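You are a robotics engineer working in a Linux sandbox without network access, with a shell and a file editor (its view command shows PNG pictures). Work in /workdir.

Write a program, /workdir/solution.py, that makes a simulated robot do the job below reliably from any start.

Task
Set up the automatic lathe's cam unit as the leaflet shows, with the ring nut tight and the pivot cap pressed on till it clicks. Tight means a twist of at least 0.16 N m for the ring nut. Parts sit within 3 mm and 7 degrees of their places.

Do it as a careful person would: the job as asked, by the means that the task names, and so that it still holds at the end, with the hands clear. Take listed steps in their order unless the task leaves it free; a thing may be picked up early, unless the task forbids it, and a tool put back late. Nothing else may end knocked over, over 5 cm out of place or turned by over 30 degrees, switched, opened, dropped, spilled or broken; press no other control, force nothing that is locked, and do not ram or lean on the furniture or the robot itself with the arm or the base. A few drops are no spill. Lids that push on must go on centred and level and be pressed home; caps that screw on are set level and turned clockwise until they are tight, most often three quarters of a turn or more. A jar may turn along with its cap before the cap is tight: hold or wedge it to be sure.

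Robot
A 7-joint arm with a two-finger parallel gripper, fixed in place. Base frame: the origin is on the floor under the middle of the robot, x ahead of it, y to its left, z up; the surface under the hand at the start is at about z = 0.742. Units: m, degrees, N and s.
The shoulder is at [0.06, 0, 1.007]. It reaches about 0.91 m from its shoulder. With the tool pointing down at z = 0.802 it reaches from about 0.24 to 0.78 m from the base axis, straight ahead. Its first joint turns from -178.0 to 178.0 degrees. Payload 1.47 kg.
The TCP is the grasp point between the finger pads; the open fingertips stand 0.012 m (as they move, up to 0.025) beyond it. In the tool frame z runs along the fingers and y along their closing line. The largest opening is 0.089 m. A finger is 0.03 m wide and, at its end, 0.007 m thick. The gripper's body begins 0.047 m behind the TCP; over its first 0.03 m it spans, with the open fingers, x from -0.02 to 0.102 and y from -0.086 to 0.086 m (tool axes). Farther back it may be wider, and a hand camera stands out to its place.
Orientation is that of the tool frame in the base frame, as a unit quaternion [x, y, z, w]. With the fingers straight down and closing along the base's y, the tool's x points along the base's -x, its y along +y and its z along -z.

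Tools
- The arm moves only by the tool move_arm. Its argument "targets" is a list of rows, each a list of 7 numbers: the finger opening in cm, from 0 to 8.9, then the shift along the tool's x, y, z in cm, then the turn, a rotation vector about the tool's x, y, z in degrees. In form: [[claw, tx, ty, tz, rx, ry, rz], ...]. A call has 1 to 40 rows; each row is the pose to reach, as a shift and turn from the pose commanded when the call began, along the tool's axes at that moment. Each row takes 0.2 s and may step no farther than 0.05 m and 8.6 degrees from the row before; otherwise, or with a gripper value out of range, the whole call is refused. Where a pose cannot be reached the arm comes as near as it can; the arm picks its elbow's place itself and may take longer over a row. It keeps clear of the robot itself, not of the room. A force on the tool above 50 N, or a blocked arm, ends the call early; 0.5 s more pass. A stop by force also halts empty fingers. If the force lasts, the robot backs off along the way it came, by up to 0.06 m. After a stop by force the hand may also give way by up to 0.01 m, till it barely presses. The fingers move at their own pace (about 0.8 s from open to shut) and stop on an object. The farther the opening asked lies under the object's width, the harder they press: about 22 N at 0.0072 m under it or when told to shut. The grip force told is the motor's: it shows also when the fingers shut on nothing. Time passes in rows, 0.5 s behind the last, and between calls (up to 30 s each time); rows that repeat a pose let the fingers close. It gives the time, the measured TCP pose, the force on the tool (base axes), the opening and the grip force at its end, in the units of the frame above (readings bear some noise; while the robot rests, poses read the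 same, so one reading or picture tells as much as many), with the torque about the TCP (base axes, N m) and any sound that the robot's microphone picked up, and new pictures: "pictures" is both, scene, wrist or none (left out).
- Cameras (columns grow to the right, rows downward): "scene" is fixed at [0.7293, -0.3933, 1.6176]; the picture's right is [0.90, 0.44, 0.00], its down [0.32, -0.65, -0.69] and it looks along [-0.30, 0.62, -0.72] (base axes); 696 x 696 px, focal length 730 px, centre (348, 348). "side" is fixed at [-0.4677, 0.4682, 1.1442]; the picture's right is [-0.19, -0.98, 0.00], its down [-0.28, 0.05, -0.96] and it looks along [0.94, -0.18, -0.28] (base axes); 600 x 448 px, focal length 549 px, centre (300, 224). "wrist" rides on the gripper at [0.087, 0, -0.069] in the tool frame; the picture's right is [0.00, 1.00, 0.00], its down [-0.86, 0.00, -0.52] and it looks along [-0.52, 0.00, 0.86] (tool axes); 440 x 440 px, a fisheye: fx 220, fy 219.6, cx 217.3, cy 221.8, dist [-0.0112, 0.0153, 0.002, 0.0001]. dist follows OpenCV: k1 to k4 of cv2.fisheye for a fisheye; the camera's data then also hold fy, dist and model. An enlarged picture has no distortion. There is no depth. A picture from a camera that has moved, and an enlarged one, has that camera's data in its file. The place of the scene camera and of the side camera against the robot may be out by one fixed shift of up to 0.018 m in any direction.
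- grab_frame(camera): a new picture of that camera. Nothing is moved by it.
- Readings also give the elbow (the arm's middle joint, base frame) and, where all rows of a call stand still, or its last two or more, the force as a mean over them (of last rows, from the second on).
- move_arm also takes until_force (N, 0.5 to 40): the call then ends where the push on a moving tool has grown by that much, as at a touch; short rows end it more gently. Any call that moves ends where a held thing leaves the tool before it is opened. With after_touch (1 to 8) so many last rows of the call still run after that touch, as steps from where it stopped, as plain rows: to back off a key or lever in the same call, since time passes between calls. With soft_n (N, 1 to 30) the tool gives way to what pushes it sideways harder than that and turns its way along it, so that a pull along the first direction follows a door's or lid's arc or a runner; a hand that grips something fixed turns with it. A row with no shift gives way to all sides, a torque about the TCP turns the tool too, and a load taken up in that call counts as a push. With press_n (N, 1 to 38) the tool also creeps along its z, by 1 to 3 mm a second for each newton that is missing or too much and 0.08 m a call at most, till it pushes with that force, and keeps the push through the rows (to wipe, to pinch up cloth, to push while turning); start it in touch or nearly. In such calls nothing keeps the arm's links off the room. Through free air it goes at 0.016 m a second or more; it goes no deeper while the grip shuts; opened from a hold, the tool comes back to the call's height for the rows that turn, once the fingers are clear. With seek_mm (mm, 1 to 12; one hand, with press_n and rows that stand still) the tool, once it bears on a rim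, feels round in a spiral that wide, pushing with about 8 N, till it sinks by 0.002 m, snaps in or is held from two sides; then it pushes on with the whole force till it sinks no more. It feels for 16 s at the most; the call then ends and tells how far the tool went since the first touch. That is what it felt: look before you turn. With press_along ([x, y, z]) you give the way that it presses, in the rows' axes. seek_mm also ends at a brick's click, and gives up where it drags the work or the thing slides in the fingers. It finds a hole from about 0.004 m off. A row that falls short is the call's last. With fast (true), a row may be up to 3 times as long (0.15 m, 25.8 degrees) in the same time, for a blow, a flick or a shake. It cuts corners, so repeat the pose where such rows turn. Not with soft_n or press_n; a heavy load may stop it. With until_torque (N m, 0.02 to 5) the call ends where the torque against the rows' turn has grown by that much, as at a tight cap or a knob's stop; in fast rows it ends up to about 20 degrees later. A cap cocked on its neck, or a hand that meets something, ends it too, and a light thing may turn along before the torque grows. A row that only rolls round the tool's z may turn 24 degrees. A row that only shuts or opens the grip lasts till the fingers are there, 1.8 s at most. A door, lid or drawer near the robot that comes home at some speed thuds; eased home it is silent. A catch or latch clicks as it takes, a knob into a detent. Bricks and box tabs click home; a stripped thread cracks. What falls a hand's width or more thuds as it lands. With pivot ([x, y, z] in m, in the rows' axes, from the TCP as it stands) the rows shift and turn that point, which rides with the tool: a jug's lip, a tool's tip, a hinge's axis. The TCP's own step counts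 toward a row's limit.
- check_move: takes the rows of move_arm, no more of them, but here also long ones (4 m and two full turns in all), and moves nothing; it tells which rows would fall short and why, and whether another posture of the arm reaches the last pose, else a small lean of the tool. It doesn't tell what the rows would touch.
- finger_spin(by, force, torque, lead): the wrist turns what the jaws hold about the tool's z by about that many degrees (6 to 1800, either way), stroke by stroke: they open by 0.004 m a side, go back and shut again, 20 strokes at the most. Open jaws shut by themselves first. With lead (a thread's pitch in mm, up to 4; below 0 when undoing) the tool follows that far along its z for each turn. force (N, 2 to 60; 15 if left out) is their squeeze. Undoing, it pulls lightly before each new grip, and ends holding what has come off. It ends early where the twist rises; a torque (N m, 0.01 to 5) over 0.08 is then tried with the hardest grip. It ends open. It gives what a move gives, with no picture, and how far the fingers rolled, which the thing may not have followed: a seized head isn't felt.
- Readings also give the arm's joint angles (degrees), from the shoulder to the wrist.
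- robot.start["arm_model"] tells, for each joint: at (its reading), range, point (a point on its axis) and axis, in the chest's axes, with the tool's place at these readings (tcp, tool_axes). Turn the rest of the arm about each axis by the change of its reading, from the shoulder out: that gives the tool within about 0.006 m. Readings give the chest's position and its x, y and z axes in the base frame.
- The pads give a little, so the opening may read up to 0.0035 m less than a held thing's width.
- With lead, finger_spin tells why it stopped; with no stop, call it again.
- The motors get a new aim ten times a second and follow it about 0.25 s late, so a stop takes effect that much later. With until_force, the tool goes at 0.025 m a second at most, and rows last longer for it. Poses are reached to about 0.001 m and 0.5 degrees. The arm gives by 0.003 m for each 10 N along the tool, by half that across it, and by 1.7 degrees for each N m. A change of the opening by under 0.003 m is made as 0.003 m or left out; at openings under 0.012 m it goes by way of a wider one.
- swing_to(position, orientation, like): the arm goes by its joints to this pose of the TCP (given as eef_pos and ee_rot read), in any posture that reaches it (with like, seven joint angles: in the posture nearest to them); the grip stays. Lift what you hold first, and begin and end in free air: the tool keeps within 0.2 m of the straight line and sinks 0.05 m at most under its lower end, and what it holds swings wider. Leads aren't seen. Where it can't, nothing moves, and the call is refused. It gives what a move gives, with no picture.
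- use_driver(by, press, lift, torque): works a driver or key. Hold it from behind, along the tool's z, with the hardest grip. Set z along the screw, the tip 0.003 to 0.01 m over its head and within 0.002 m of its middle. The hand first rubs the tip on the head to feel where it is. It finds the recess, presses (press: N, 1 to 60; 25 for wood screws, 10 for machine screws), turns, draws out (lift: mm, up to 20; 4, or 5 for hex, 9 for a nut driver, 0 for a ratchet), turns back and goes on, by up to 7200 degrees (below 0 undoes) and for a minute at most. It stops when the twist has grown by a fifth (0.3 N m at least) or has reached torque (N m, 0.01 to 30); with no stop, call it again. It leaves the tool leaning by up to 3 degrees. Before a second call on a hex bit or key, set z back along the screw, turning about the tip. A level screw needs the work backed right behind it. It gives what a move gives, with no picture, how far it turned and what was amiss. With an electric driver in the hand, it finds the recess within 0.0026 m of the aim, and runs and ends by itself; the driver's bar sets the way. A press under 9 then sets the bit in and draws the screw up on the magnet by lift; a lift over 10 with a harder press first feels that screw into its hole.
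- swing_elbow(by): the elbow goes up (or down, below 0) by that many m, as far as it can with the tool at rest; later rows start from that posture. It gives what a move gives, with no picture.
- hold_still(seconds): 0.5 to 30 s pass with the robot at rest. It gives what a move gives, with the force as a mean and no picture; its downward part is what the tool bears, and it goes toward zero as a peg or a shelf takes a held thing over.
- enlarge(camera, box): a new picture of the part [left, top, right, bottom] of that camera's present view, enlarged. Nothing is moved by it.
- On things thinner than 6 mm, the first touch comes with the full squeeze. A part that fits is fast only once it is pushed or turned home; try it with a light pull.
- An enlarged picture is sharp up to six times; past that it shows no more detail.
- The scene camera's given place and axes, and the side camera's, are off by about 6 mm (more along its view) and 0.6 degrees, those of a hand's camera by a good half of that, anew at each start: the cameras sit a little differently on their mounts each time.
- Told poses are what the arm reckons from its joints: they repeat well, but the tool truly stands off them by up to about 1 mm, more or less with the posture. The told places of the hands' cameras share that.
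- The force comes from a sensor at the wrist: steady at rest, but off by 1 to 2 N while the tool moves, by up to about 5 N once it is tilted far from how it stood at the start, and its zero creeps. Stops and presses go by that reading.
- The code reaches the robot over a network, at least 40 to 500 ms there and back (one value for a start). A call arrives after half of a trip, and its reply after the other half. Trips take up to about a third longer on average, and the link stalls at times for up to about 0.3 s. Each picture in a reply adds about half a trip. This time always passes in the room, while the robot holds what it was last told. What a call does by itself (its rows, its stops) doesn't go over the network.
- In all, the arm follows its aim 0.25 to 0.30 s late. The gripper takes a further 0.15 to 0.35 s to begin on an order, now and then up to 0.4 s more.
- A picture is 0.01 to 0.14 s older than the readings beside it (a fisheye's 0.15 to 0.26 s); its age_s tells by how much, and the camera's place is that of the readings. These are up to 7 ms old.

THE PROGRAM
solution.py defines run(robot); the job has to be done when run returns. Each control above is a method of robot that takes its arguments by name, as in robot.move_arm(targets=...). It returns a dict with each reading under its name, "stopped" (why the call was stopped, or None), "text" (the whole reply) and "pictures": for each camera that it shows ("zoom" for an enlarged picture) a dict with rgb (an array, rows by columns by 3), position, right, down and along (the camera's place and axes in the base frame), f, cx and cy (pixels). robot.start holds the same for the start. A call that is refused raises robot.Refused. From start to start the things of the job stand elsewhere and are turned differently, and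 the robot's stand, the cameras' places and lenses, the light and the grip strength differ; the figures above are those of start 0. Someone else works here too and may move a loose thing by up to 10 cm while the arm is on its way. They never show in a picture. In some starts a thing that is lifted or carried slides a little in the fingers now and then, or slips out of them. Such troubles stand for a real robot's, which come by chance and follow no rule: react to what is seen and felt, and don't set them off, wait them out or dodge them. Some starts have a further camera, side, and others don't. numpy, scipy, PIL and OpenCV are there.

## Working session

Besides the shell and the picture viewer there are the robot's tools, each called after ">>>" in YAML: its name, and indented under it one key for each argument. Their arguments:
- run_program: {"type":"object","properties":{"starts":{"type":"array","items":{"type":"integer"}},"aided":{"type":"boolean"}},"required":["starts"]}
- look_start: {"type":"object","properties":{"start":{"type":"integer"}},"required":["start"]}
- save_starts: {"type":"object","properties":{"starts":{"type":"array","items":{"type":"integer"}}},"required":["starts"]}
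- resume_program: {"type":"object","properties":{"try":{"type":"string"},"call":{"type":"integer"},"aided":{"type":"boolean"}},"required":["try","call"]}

Start 0 reads:
time: 0.0
eef_pos: [0.2601, 0.3539, 1.0331]
ee_rot: [0.001, 1.0, 0.0, 0.0]
wrist_force: [0.0, 0.0, 0.0]
ft_torque: [0.0, 0.0, 0.0]
finger_gap: 0.0888
finger_force: 0.0
joint angles: [61.1, -13.9, -0.5, 120.6, -0.1, 73.4, -119.3]
elbow: [0.0509, -0.0169, 1.3039]
chest position: [0.0, -0.0, 1.0071]
chest axes: [[1.0, -0.0004, 0.0], [0.0004, 1.0, 0.0], [0.0, 0.0, 1.0]]
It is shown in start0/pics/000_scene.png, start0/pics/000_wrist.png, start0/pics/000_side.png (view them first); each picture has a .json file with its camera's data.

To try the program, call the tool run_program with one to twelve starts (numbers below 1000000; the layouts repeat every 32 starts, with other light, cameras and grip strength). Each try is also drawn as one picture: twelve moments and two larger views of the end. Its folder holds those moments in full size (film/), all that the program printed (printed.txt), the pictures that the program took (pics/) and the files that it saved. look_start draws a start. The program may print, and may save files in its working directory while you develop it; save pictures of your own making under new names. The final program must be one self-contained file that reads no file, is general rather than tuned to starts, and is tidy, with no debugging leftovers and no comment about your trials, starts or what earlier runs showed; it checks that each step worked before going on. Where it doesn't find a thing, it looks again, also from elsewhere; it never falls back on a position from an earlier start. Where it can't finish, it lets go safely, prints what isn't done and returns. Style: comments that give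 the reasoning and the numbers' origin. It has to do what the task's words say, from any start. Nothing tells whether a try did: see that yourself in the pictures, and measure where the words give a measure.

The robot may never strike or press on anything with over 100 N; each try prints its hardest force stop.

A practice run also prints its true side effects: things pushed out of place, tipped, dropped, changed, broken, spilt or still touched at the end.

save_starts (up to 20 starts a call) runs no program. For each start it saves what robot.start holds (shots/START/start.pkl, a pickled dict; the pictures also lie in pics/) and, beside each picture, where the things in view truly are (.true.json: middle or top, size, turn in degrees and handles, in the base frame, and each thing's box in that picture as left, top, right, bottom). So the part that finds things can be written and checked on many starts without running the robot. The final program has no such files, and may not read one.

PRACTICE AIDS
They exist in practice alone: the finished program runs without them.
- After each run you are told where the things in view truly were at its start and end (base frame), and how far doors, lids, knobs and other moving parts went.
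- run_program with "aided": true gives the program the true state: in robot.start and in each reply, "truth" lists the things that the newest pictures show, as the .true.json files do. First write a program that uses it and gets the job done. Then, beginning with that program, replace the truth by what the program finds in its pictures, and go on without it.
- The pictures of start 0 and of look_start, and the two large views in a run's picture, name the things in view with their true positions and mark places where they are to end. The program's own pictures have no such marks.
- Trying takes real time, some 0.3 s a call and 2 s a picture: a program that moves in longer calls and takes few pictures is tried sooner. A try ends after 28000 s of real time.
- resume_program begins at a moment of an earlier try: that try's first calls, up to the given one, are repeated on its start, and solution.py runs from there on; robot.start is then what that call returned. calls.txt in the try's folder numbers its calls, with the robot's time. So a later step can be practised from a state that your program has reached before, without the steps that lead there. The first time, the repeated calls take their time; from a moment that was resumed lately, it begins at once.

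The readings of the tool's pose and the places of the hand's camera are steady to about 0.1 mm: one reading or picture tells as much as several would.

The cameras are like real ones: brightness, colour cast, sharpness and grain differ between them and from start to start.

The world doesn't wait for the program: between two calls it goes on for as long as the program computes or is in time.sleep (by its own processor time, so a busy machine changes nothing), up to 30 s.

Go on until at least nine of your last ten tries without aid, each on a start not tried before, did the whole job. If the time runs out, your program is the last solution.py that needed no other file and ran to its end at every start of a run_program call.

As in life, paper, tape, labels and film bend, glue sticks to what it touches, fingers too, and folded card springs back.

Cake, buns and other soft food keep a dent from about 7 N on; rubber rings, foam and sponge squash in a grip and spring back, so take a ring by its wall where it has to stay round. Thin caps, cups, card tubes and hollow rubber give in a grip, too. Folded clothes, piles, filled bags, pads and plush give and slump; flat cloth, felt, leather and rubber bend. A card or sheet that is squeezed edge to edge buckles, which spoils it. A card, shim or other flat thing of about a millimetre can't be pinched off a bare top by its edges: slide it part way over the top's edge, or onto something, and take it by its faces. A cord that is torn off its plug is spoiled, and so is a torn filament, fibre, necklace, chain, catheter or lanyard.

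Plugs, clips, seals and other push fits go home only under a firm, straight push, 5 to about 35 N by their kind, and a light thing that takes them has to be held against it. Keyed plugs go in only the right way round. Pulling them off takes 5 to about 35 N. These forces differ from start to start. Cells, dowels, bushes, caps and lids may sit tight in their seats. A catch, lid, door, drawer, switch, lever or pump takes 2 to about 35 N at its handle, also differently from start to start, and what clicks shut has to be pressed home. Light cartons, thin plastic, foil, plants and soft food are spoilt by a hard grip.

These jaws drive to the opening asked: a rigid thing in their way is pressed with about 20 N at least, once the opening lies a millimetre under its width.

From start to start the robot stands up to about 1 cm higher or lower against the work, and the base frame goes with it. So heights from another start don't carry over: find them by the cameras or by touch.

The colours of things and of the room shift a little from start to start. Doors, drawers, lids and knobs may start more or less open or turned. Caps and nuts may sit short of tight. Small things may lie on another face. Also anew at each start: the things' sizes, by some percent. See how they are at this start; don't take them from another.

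```bash
cd /workdir; ls -laR . | head -50; cat start0/pics/*.json; nproc; free -g
```

```text
.:
total 16
drwxr-xr-x  4 agent agent 4096 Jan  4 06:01 .
drwxr-xr-x 22 root  root  4096 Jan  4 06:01 ..
drwxr-xr-x  2 agent agent 4096 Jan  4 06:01 pics
drwxr-xr-x  3 agent agent 4096 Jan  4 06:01 start0

./pics:
total 8
drwxr-xr-x 2 agent agent 4096 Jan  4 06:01 .
drwxr-xr-x 4 agent agent 4096 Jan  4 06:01 ..

./start0:
total 12
drwxr-xr-x 3 agent agent 4096 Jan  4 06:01 .
drwxr-xr-x 4 agent agent 4096 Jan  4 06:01 ..
drwxr-xr-x 2 agent agent 4096 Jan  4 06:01 pics

./start0/pics:
total 1368
drwxr-xr-x 2 agent agent   4096 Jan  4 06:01 .
drwxr-xr-x 3 agent agent   4096 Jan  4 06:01 ..
-rw-r--r-- 1 agent agent    198 Jan  1  1970 000_scene.json
-rw-r--r-- 1 agent agent 698463 Jan  1  1970 000_scene.png
-rw-r--r-- 1 agent agent    199 Jan  1  1970 000_side.json
-rw-r--r-- 1 agent agent 383454 Jan  1  1970 000_side.png
-rw-r--r-- 1 agent agent    269 Jan  1  1970 000_wrist.json
-rw-r--r-- 1 agent agent 291534 Jan  1  1970 000_wrist.png
{"position": [0.7293, -0.3933, 1.6176], "right": [0.8983, 0.4394, 0.0], "down": [0.3183, -0.6507, -0.6894], "along": [-0.3029, 0.6193, -0.7244], "f": 729.5, "cx": 348.0, "cy": 348.0, "age_s": 0.075}{"position": [-0.4677, 0.4682, 1.1442], "right": [-0.1863, -0.9825, 0.0], "down": [-0.2795, 0.053, -0.9587], "along": [0.9419, -0.1786, -0.2845], "f": 548.6, "cx": 300.0, "cy": 224.0, "age_s": 0.056}{"position": [0.1733, 0.3542, 1.104], "right": [0.0028, 1.0, 0.0005], "down": [0.8555, -0.0026, 0.5178], "along": [0.5178, -0.0011, -0.8556], "f": 220.0, "cx": 217.3, "cy": 221.8, "fy": 219.6, "dist": [-0.0112, 0.0153, 0.002, 0.0001], "model": "fisheye", "age_s": 0.21}2
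               total        used        free      shared  buff/cache   available
Mem:               3           0           3           0           0           3
Swap:              0           0           0
```

View /workdir/start0/pics/000_scene.png

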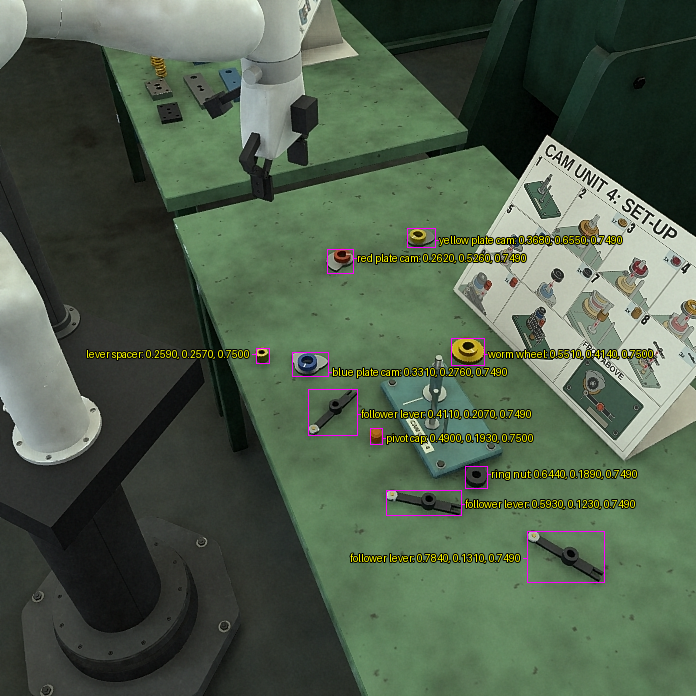

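View /workdir/start0/pics/000_wrist.png

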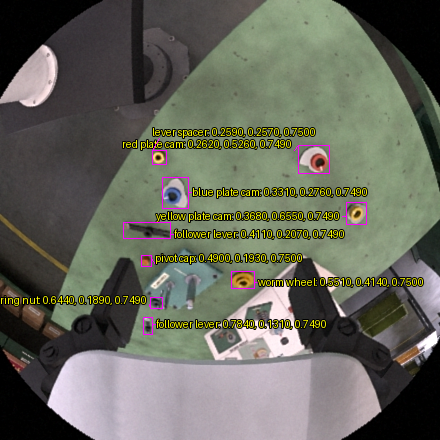

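View /workdir/start0/pics/000_side.png

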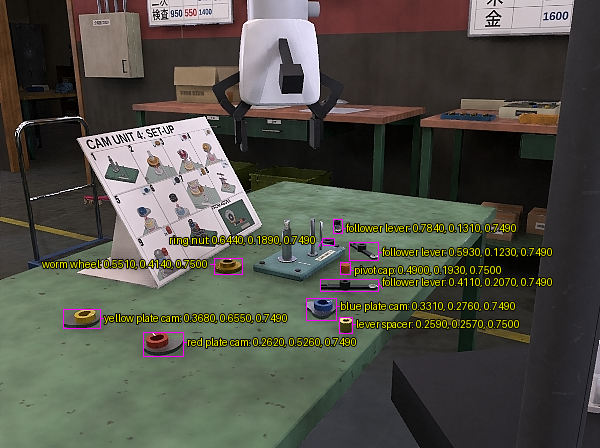

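>>> save_starts:
  starts: [0,1,2,3,4,5,6,7,8,9,10,11,12,13,14,15]

```text
shots/0: start.pkl, pics/000_scene.true.json, pics/000_wrist.true.json, pics/000_side.true.json
shots/1: start.pkl, pics/000_scene.true.json, pics/000_wrist.true.json, pics/000_side.true.json
shots/2: start.pkl, pics/000_scene.true.json, pics/000_wrist.true.json, pics/000_side.true.json
shots/3: start.pkl, pics/000_scene.true.json, pics/000_wrist.true.json, pics/000_side.true.json
shots/4: start.pkl, pics/000_scene.true.json, pics/000_wrist.true.json, pics/000_side.true.json
shots/5: start.pkl, pics/000_scene.true.json, pics/000_wrist.true.json, pics/000_side.true.json
shots/6: start.pkl, pics/000_scene.true.json, pics/000_wrist.true.json, pics/000_side.true.json
shots/7: start.pkl, pics/000_scene.true.json, pics/000_wrist.true.json, pics/000_side.true.json
shots/8: start.pkl, pics/000_scene.true.json, pics/000_wrist.true.json, pics/000_side.true.json
shots/9: start.pkl, pics/000_scene.true.json, pics/000_wrist.true.json, pics/000_side.true.json
shots/10: start.pkl, pics/000_scene.true.json, pics/000_wrist.true.json, pics/000_side.true.json
shots/11: start.pkl, pics/000_scene.true.json, pics/000_wrist.true.json, pics/000_side.true.json
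shots/12: start.pkl, pics/000_scene.true.json, pics/000_wrist.true.json, pics/000_side.true.json
shots/13: start.pkl, pics/000_scene.true.json, pics/000_wrist.true.json, pics/000_side.true.json
shots/14: start.pkl, pics/000_scene.true.json, pics/000_wrist.true.json, pics/000_side.true.json
shots/15: start.pkl, pics/000_scene.true.json, pics/000_wrist.true.json, pics/000_side.true.json
```

```bash
cd /workdir; cat > solution.py <<'EOF'
import numpy as np
def run(robot):
    s = robot.start
    print({k:(v if k not in('pictures',) else list(v)) for k,v in s.items()})
    print([m for m in dir(robot) if not m.startswith('_')])
    for box in ([440,130,696,470],[500,140,616,256],[580,170,696,286],[450,220,566,336],[530,240,646,356],[580,260,696,376],[490,290,606,406],[545,345,661,461],[380,350,505,480]):
        r = robot.enlarge(camera='scene', box=box)
        print(r['text'])
    for box in ([70,110,270,290],[75,115,150,190],[140,115,215,190],[90,165,165,240],[160,160,235,235],[110,210,185,285],[190,180,265,255],[250,200,350,290]):
        r = robot.enlarge(camera='side', box=box)
        print(r['text'])
EOF
```

```text
(no output)
```

>>> run_program:
  starts: [0]
  aided: true

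```text
start 0: the program ran to its end; ended at 9 s after 17 calls; force stops 0; side effects: none; picture: runs/002_start0/film.png
truly, at the start (base frame, m): worm wheel middle [0.551, 0.414, 0.75], turned 55.0 degrees; red plate cam middle [0.262, 0.526, 0.749], turned 115.0 degrees; yellow plate cam middle [0.368, 0.655, 0.749], turned -22.0 degrees; blue plate cam middle [0.331, 0.276, 0.749], turned 8.0 degrees; lever spacer middle [0.259, 0.257, 0.75], turned -43.0 degrees; follower lever middle [0.411, 0.207, 0.749], turned 77.0 degrees; follower lever middle [0.593, 0.123, 0.749], turned 12.0 degrees; follower lever middle [0.784, 0.131, 0.749], turned -10.0 degrees; ring nut middle [0.644, 0.189, 0.749], turned -42.0 degrees; pivot cap middle [0.49, 0.193, 0.75], turned 155.0 degrees
truly, at the end (base frame, m): worm wheel middle [0.551, 0.414, 0.75], turned 55.0 degrees; red plate cam middle [0.262, 0.526, 0.749], turned 115.0 degrees; yellow plate cam middle [0.368, 0.655, 0.749], turned -22.0 degrees; blue plate cam middle [0.331, 0.276, 0.749], turned 8.0 degrees; lever spacer middle [0.259, 0.257, 0.75], turned -43.0 degrees; follower lever middle [0.411, 0.207, 0.749], turned 77.0 degrees; follower lever middle [0.593, 0.123, 0.749], turned 12.0 degrees; follower lever middle [0.784, 0.131, 0.749], turned -10.0 degrees; ring nut middle [0.644, 0.189, 0.749], turned -42.0 degrees; pivot cap middle [0.49, 0.193, 0.75], turned 155.0 degrees
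yaw': 8.0, 'tilt': 0, 'foot_top_z': [0.742, 0.757]}, {'name': 'lever spacer', 'centre': [0.259, 0.257, 0.75], 'size': [0.02, 0.02, 0.017], 'yaw': -43.0, 'tilt': 0, 'foot_top_z': [0.742, 0.758]}, {'name': 'follower lever', 'centre': [0.411, 0.207, 0.749], 'size': [0.103, 0.02, 0.015], 'yaw': 77.0, 'tilt': 0, 'foot_top_z': [0.742, 0.757]}, {'name': 'follower lever', 'centre': [0.593, 0.123, 0.749], 'size': [0.103, 0.02, 0.015], 'yaw': 12.0, 'tilt': 0, 'foot_top_z': [0.742, 0.757]}, {'name': 'follower lever', 'centre': [0.784, 0.131, 0.749], 'size': [0.103, 0.02, 0.015], 'yaw': -10.0, 'tilt': 0, 'foot_top_z': [0.742, 0.757]}, {'name': 'ring nut', 'centre': [0.644, 0.189, 0.749], 'size': [0.03, 0.03, 0.015], 'yaw': -42.0, 'tilt': 0, 'foot_top_z': [0.742, 0.757]}, {'name': 'pivot cap', 'centre': [0.49, 0.193, 0.75], 'size': [0.018, 0.018, 0.018], 'yaw': 155.0, 'tilt': 0, 'foot_top_z': [0.742, 0.759]}], 'pictures': ['scene', 'wrist', 'side'], 'arm_model': {'at': [61.11, -13.92, -0.52, 120.58, -0.11, 73.36, -119.28], 'range': [[-175.0, 175.0], [-116.0, 118.0], [-175.0, 175.0], [-3.0, 181.0], [-175.0, 175.0], [-95.0, 178.0], [-175.0, 175.0]], 'point': [[0.06, 0.0, 0.0], [0.06, 0.0, 0.0], [0.0259, -0.0617, 0.2844], [0.051, -0.0173, 0.297], [0.2229, 0.2879, 0.2731], [0.2229, 0.2879, 0.2731], [0.2601, 0.3541, 0.1761]], 'axis': [[0.0, 0.0, 1.0], [-0.8755, 0.4831, 0.0], [-0.1163, -0.2107, 0.9706], [-0.8712, 0.4909, 0.0022], [0.4697, 0.835, -0.2867], [-0.8715, 0.4904, 0.0004], [-0.0005, -0.0001, -1.0]], 'slides': [False, False, False, False, False, False, False], 'tcp': [0.26, 0.3541, 0.0263], 'tool_axes': [[-1.0, 0.0015, 0.0005], [0.0015, 1.0, -0.0001], [-0.0005, -0.0001, -1.0]]}}
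['Refused', 'start']
2.05 times; it has an f, cx and cy of its own
6.00 times; it has an f, cx and cy of its own
6.00 times; it has an f, cx and cy of its own
6.00 times; it has an f, cx and cy of its own
6.00 times; it has an f, cx and cy of its own
6.00 times; it has an f, cx and cy of its own
6.00 times; it has an f, cx and cy of its own
6.00 times; it has an f, cx and cy of its own
5.35 times; it has an f, cx and cy of its own
2.49 times; it has an f, cx and cy of its own
5.97 times; it has an f, cx and cy of its own
5.97 times; it has an f, cx and cy of its own
5.97 times; it has an f, cx and cy of its own
5.97 times; it has an f, cx and cy of its own
5.97 times; it has an f, cx and cy of its own
5.97 times; it has an f, cx and cy of its own
4.98 times; it has an f, cx and cy of its own
```

```bash
cd /workdir; ls runs/002_start0 runs/002_start0/*; cat runs/002_start0/printed.txt | head -c 6000; echo; cat shots/0/pics/000_scene.true.json; cat runs/002_start0/calls.txt
```

```text
runs/002_start0/calls.txt
runs/002_start0/film.png
runs/002_start0/printed.txt
runs/002_start0/solution.py

runs/002_start0:
calls.txt
film
film.png
pics
printed.txt
solution.py

runs/002_start0/film:
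00_0s.png
01_0s.png
02_0s.png
03_5s.png
04_5s.png
05_5s.png
06_5s.png
07_5s.png
08_5s.png
09_9s.png
10_9s.png
11_9s.png

runs/002_start0/pics:
000_scene.json
000_scene.png
000_side.json
000_side.png
000_wrist.json
000_wrist.png
001_zoom.json
001_zoom.png
002_zoom.json
002_zoom.png
003_zoom.json
003_zoom.png
004_zoom.json
004_zoom.png
005_zoom.json
005_zoom.png
006_zoom.json
006_zoom.png
007_zoom.json
007_zoom.png
008_zoom.json
008_zoom.png
009_zoom.json
009_zoom.png
010_zoom.json
010_zoom.png
012_zoom.json
012_zoom.png
013_zoom.json
013_zoom.png
014_zoom.json
014_zoom.png
015_zoom.json
015_zoom.png
016_zoom.json
016_zoom.png
017_zoom.json
017_zoom.png
018_zoom.json
018_zoom.png
{'stopped': None, 'text': 'time: 0.0\neef_pos: [0.2601, 0.3539, 1.0331]\nee_rot: [0.001, 1.0, 0.0, 0.0]\nwrist_force: [0.0, 0.0, 0.0]\nft_torque: [0.0, 0.0, 0.0]\nfinger_gap: 0.0888\nfinger_force: 0.0\njoint angles: [61.1, -13.9, -0.5, 120.6, -0.1, 73.4, -119.3]\nelbow: [0.0509, -0.0169, 1.3039]\nchest position: [0.0, -0.0, 1.0071]\nchest axes: [[1.0, -0.0004, 0.0], [0.0004, 1.0, 0.0], [0.0, 0.0, 1.0]]', 'time': 0.0, 'eef_pos': [0.2601, 0.3539, 1.0331], 'ee_rot': [0.001, 1.0, 0.0, 0.0], 'wrist_force': [0.0, 0.0, 0.0], 'ft_torque': [0.0, 0.0, 0.0], 'finger_gap': 0.0888, 'finger_force': 0.0, 'joint angles': [61.1, -13.9, -0.5, 120.6, -0.1, 73.4, -119.3], 'elbow': [0.0509, -0.0169, 1.3039], 'chest position': [0.0, -0.0, 1.0071], 'chest axes': [[1.0, -0.0004, 0.0], [0.0004, 1.0, 0.0], [0.0, 0.0, 1.0]], 'truth': [{'name': 'worm wheel', 'centre': [0.551, 0.414, 0.75], 'size': [0.051, 0.051, 0.017], 'yaw': 55.0, 'tilt': 0, 'foot_top_z': [0.742, 0.758]}, {'name': 'red plate cam', 'centre': [0.262, 0.526, 0.749], 'size': [0.055, 0.049, 0.015], 'yaw': 115.0, 'tilt': 0, 'foot_top_z': [0.742, 0.757]}, {'name':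 'yellow plate cam', 'centre': [0.368, 0.655, 0.749], 'size': [0.046, 0.053, 0.015], 'yaw': -22.0, 'tilt': 0, 'foot_top_z': [0.742, 0.757]}, {'name': 'blue plate cam', 'centre': [0.331, 0.276, 0.749], 'size': [0.059, 0.044, 0.015], 'yaw': 8.0, 'tilt': 0, 'foot_top_z': [0.742, 0.757]}, {'name': 'lever spacer', 'centre': [0.259, 0.257, 0.75], 'size': [0.02, 0.02, 0.017], 'yaw': -43.0, 'tilt': 0, 'foot_top_z': [0.742, 0.758]}, {'name': 'follower lever', 'centre': [0.411, 0.207, 0.749], 'size': [0.103, 0.02, 0.015], 'yaw': 77.0, 'tilt': 0, 'foot_top_z': [0.742, 0.757]}, {'name': 'follower lever', 'centre': [0.593, 0.123, 0.749], 'size': [0.103, 0.02, 0.015], 'yaw': 12.0, 'tilt': 0, 'foot_top_z': [0.742, 0.757]}, {'name': 'follower lever', 'centre': [0.784, 0.131, 0.749], 'size': [0.103, 0.02, 0.015], 'yaw': -10.0, 'tilt': 0, 'foot_top_z': [0.742, 0.757]}, {'name': 'ring nut', 'centre': [0.644, 0.189, 0.749], 'size': [0.03, 0.03, 0.015], 'yaw': -42.0, 'tilt': 0, 'foot_top_z': [0.742, 0.757]}, {'name': 'pivot cap', 'centre': [0.49, 0.193, 0.75], 'size': [0.018, 0.018, 0.018], 'yaw': 155.0, 'tilt': 0, 'foot_top_z': [0.742, 0.759]}], 'pictures': ['scene', 'wrist', 'side'], 'arm_model': {'at': [61.11, -13.92, -0.52, 120.58, -0.11, 73.36, -119.28], 'range': [[-175.0, 175.0], [-116.0, 118.0], [-175.0, 175.0], [-3.0, 181.0], [-175.0, 175.0], [-95.0, 178.0], [-175.0, 175.0]], 'point': [[0.06, 0.0, 0.0], [0.06, 0.0, 0.0], [0.0259, -0.0617, 0.2844], [0.051, -0.0173, 0.297], [0.2229, 0.2879, 0.2731], [0.2229, 0.2879, 0.2731], [0.2601, 0.3541, 0.1761]], 'axis': [[0.0, 0.0, 1.0], [-0.8755, 0.4831, 0.0], [-0.1163, -0.2107, 0.9706], [-0.8712, 0.4909, 0.0022], [0.4697, 0.835, -0.2867], [-0.8715, 0.4904, 0.0004], [-0.0005, -0.0001, -1.0]], 'slides': [False, False, False, False, False, False,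 False], 'tcp': [0.26, 0.3541, 0.0263], 'tool_axes': [[-1.0, 0.0015, 0.0005], [0.0015, 1.0, -0.0001], [-0.0005, -0.0001, -1.0]]}}
['Refused', 'start']
2.05 times; it has an f, cx and cy of its own
6.00 times; it has an f, cx and cy of its own
6.00 times; it has an f, cx and cy of its own
6.00 times; it has an f, cx and cy of its own
6.00 times; it has an f, cx and cy of its own
6.00 times; it has an f, cx and cy of its own
6.00 times; it has an f, cx and cy of its own
6.00 times; it has an f, cx and cy of its own
5.35 times; it has an f, cx and cy of its own
2.49 times; it has an f, cx and cy of its own
5.97 times; it has an f, cx and cy of its own
5.97 times; it has an f, cx and cy of its own
5.97 times; it has an f, cx and cy of its own
5.97 times; it has an f, cx and cy of its own
5.97 times; it has an f, cx and cy of its own
5.97 times; it has an f, cx and cy of its own
4.98 times; it has an f, cx and cy of its own

{"time_s": 0.0, "things": [{"name": "worm wheel", "centre": [0.551, 0.414, 0.75], "size": [0.051, 0.051, 0.017], "yaw": 55.0, "tilt": 0, "foot_top_z": [0.742, 0.758], "box": [451, 338, 484, 365]}, {"name": "red plate cam", "centre": [0.262, 0.526, 0.749], "size": [0.055, 0.049, 0.015], "yaw": 115.0, "tilt": 0, "foot_top_z": [0.742, 0.757], "box": [327, 249, 353, 273]}, {"name": "yellow plate cam", "centre": [0.368, 0.655, 0.749], "size": [0.046, 0.053, 0.015], "yaw": -22.0, "tilt": 0, "foot_top_z": [0.742, 0.757], "box": [407, 228, 435, 247]}, {"name": "blue plate cam", "centre": [0.331, 0.276, 0.749], "size": [0.059, 0.044, 0.015], "yaw": 8.0, "tilt": 0, "foot_top_z": [0.742, 0.757], "box": [292, 352, 328, 376]}, {"name": "lever spacer", "centre": [0.259, 0.257, 0.75], "size": [0.02, 0.02, 0.017], "yaw": -43.0, "tilt": 0, "foot_top_z": [0.742, 0.758], "box":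 [256, 348, 269, 363]}, {"name": "follower lever", "centre": [0.411, 0.207, 0.749], "size": [0.103, 0.02, 0.015], "yaw": 77.0, "tilt": 0, "foot_top_z": [0.742, 0.757], "box": [308, 389, 357, 435]}, {"name": "follower lever", "centre": [0.593, 0.123, 0.749], "size": [0.103, 0.02, 0.015], "yaw": 12.0, "tilt": 0, "foot_top_z": [0.742, 0.757], "box": [386, 490, 461, 515]}, {"name": "follower lever", "centre": [0.784, 0.131, 0.749], "size": [0.103, 0.02, 0.015], "yaw": -10.0, "tilt": 0, "foot_top_z": [0.742, 0.757], "box": [527, 531, 604, 582]}, {"name": "ring nut", "centre": [0.644, 0.189, 0.749], "size": [0.03, 0.03, 0.015], "yaw": -42.0, "tilt": 0, "foot_top_z": [0.742, 0.757], "box": [465, 466, 487, 488]}, {"name": "pivot cap", "centre": [0.49, 0.193, 0.75], "size": [0.018, 0.018, 0.018], "yaw": 155.0, "tilt": 0, "foot_top_z": [0.742, 0.759], "box": [370, 428, 382, 444]}]}1 0.2 s enlarge
2 0.7 s enlarge
3 1.3 s enlarge
4 1.9 s enlarge
5 2.4 s enlarge
6 3.0 s enlarge
7 3.5 s enlarge
8 4.0 s enlarge
9 4.6 s enlarge
10 5.2 s enlarge
11 5.7 s enlarge
12 6.2 s enlarge
13 6.8 s enlarge
14 7.3 s enlarge
15 7.9 s enlarge
16 8.5 s enlarge
17 9.0 s enlarge
```

View /workdir/runs/002_start0/pics/001_zoom.png

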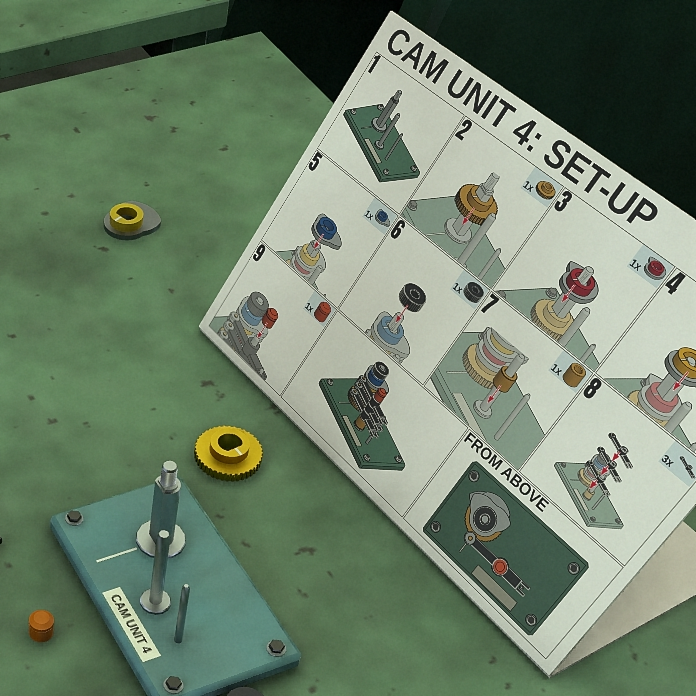

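View /workdir/runs/002_start0/pics/010_zoom.png

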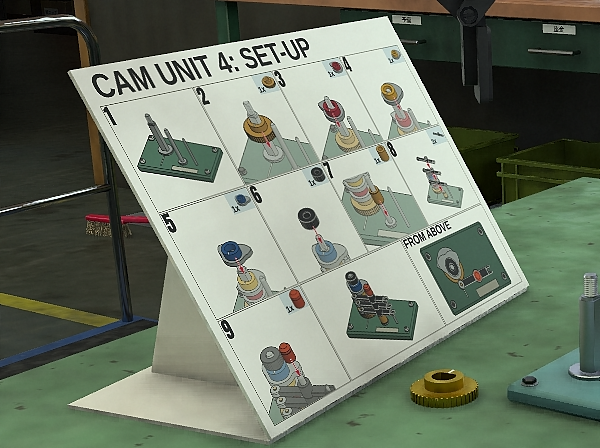

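View /workdir/runs/002_start0/pics/009_zoom.png

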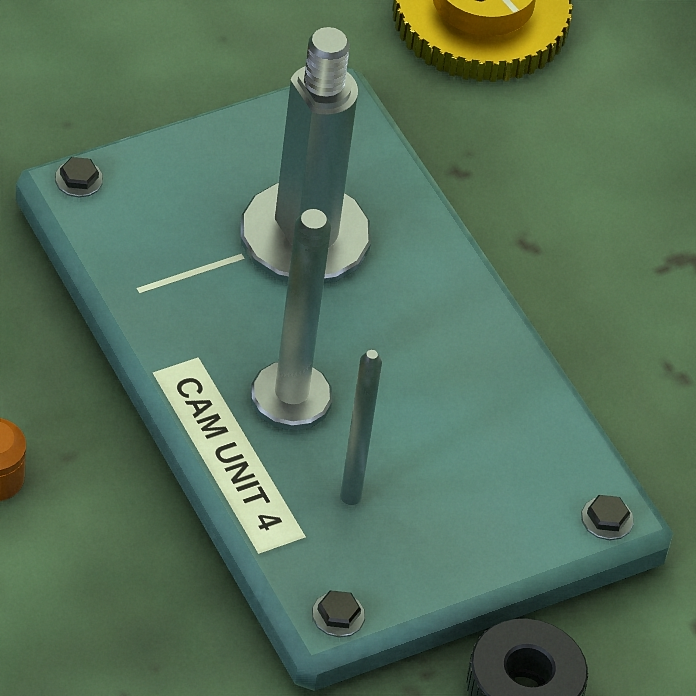

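View /workdir/runs/002_start0/pics/018_zoom.png

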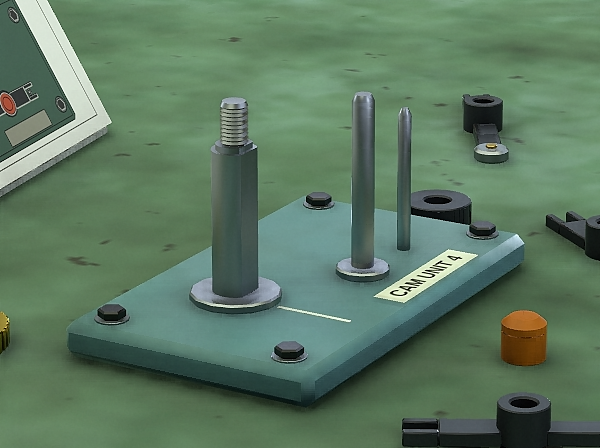

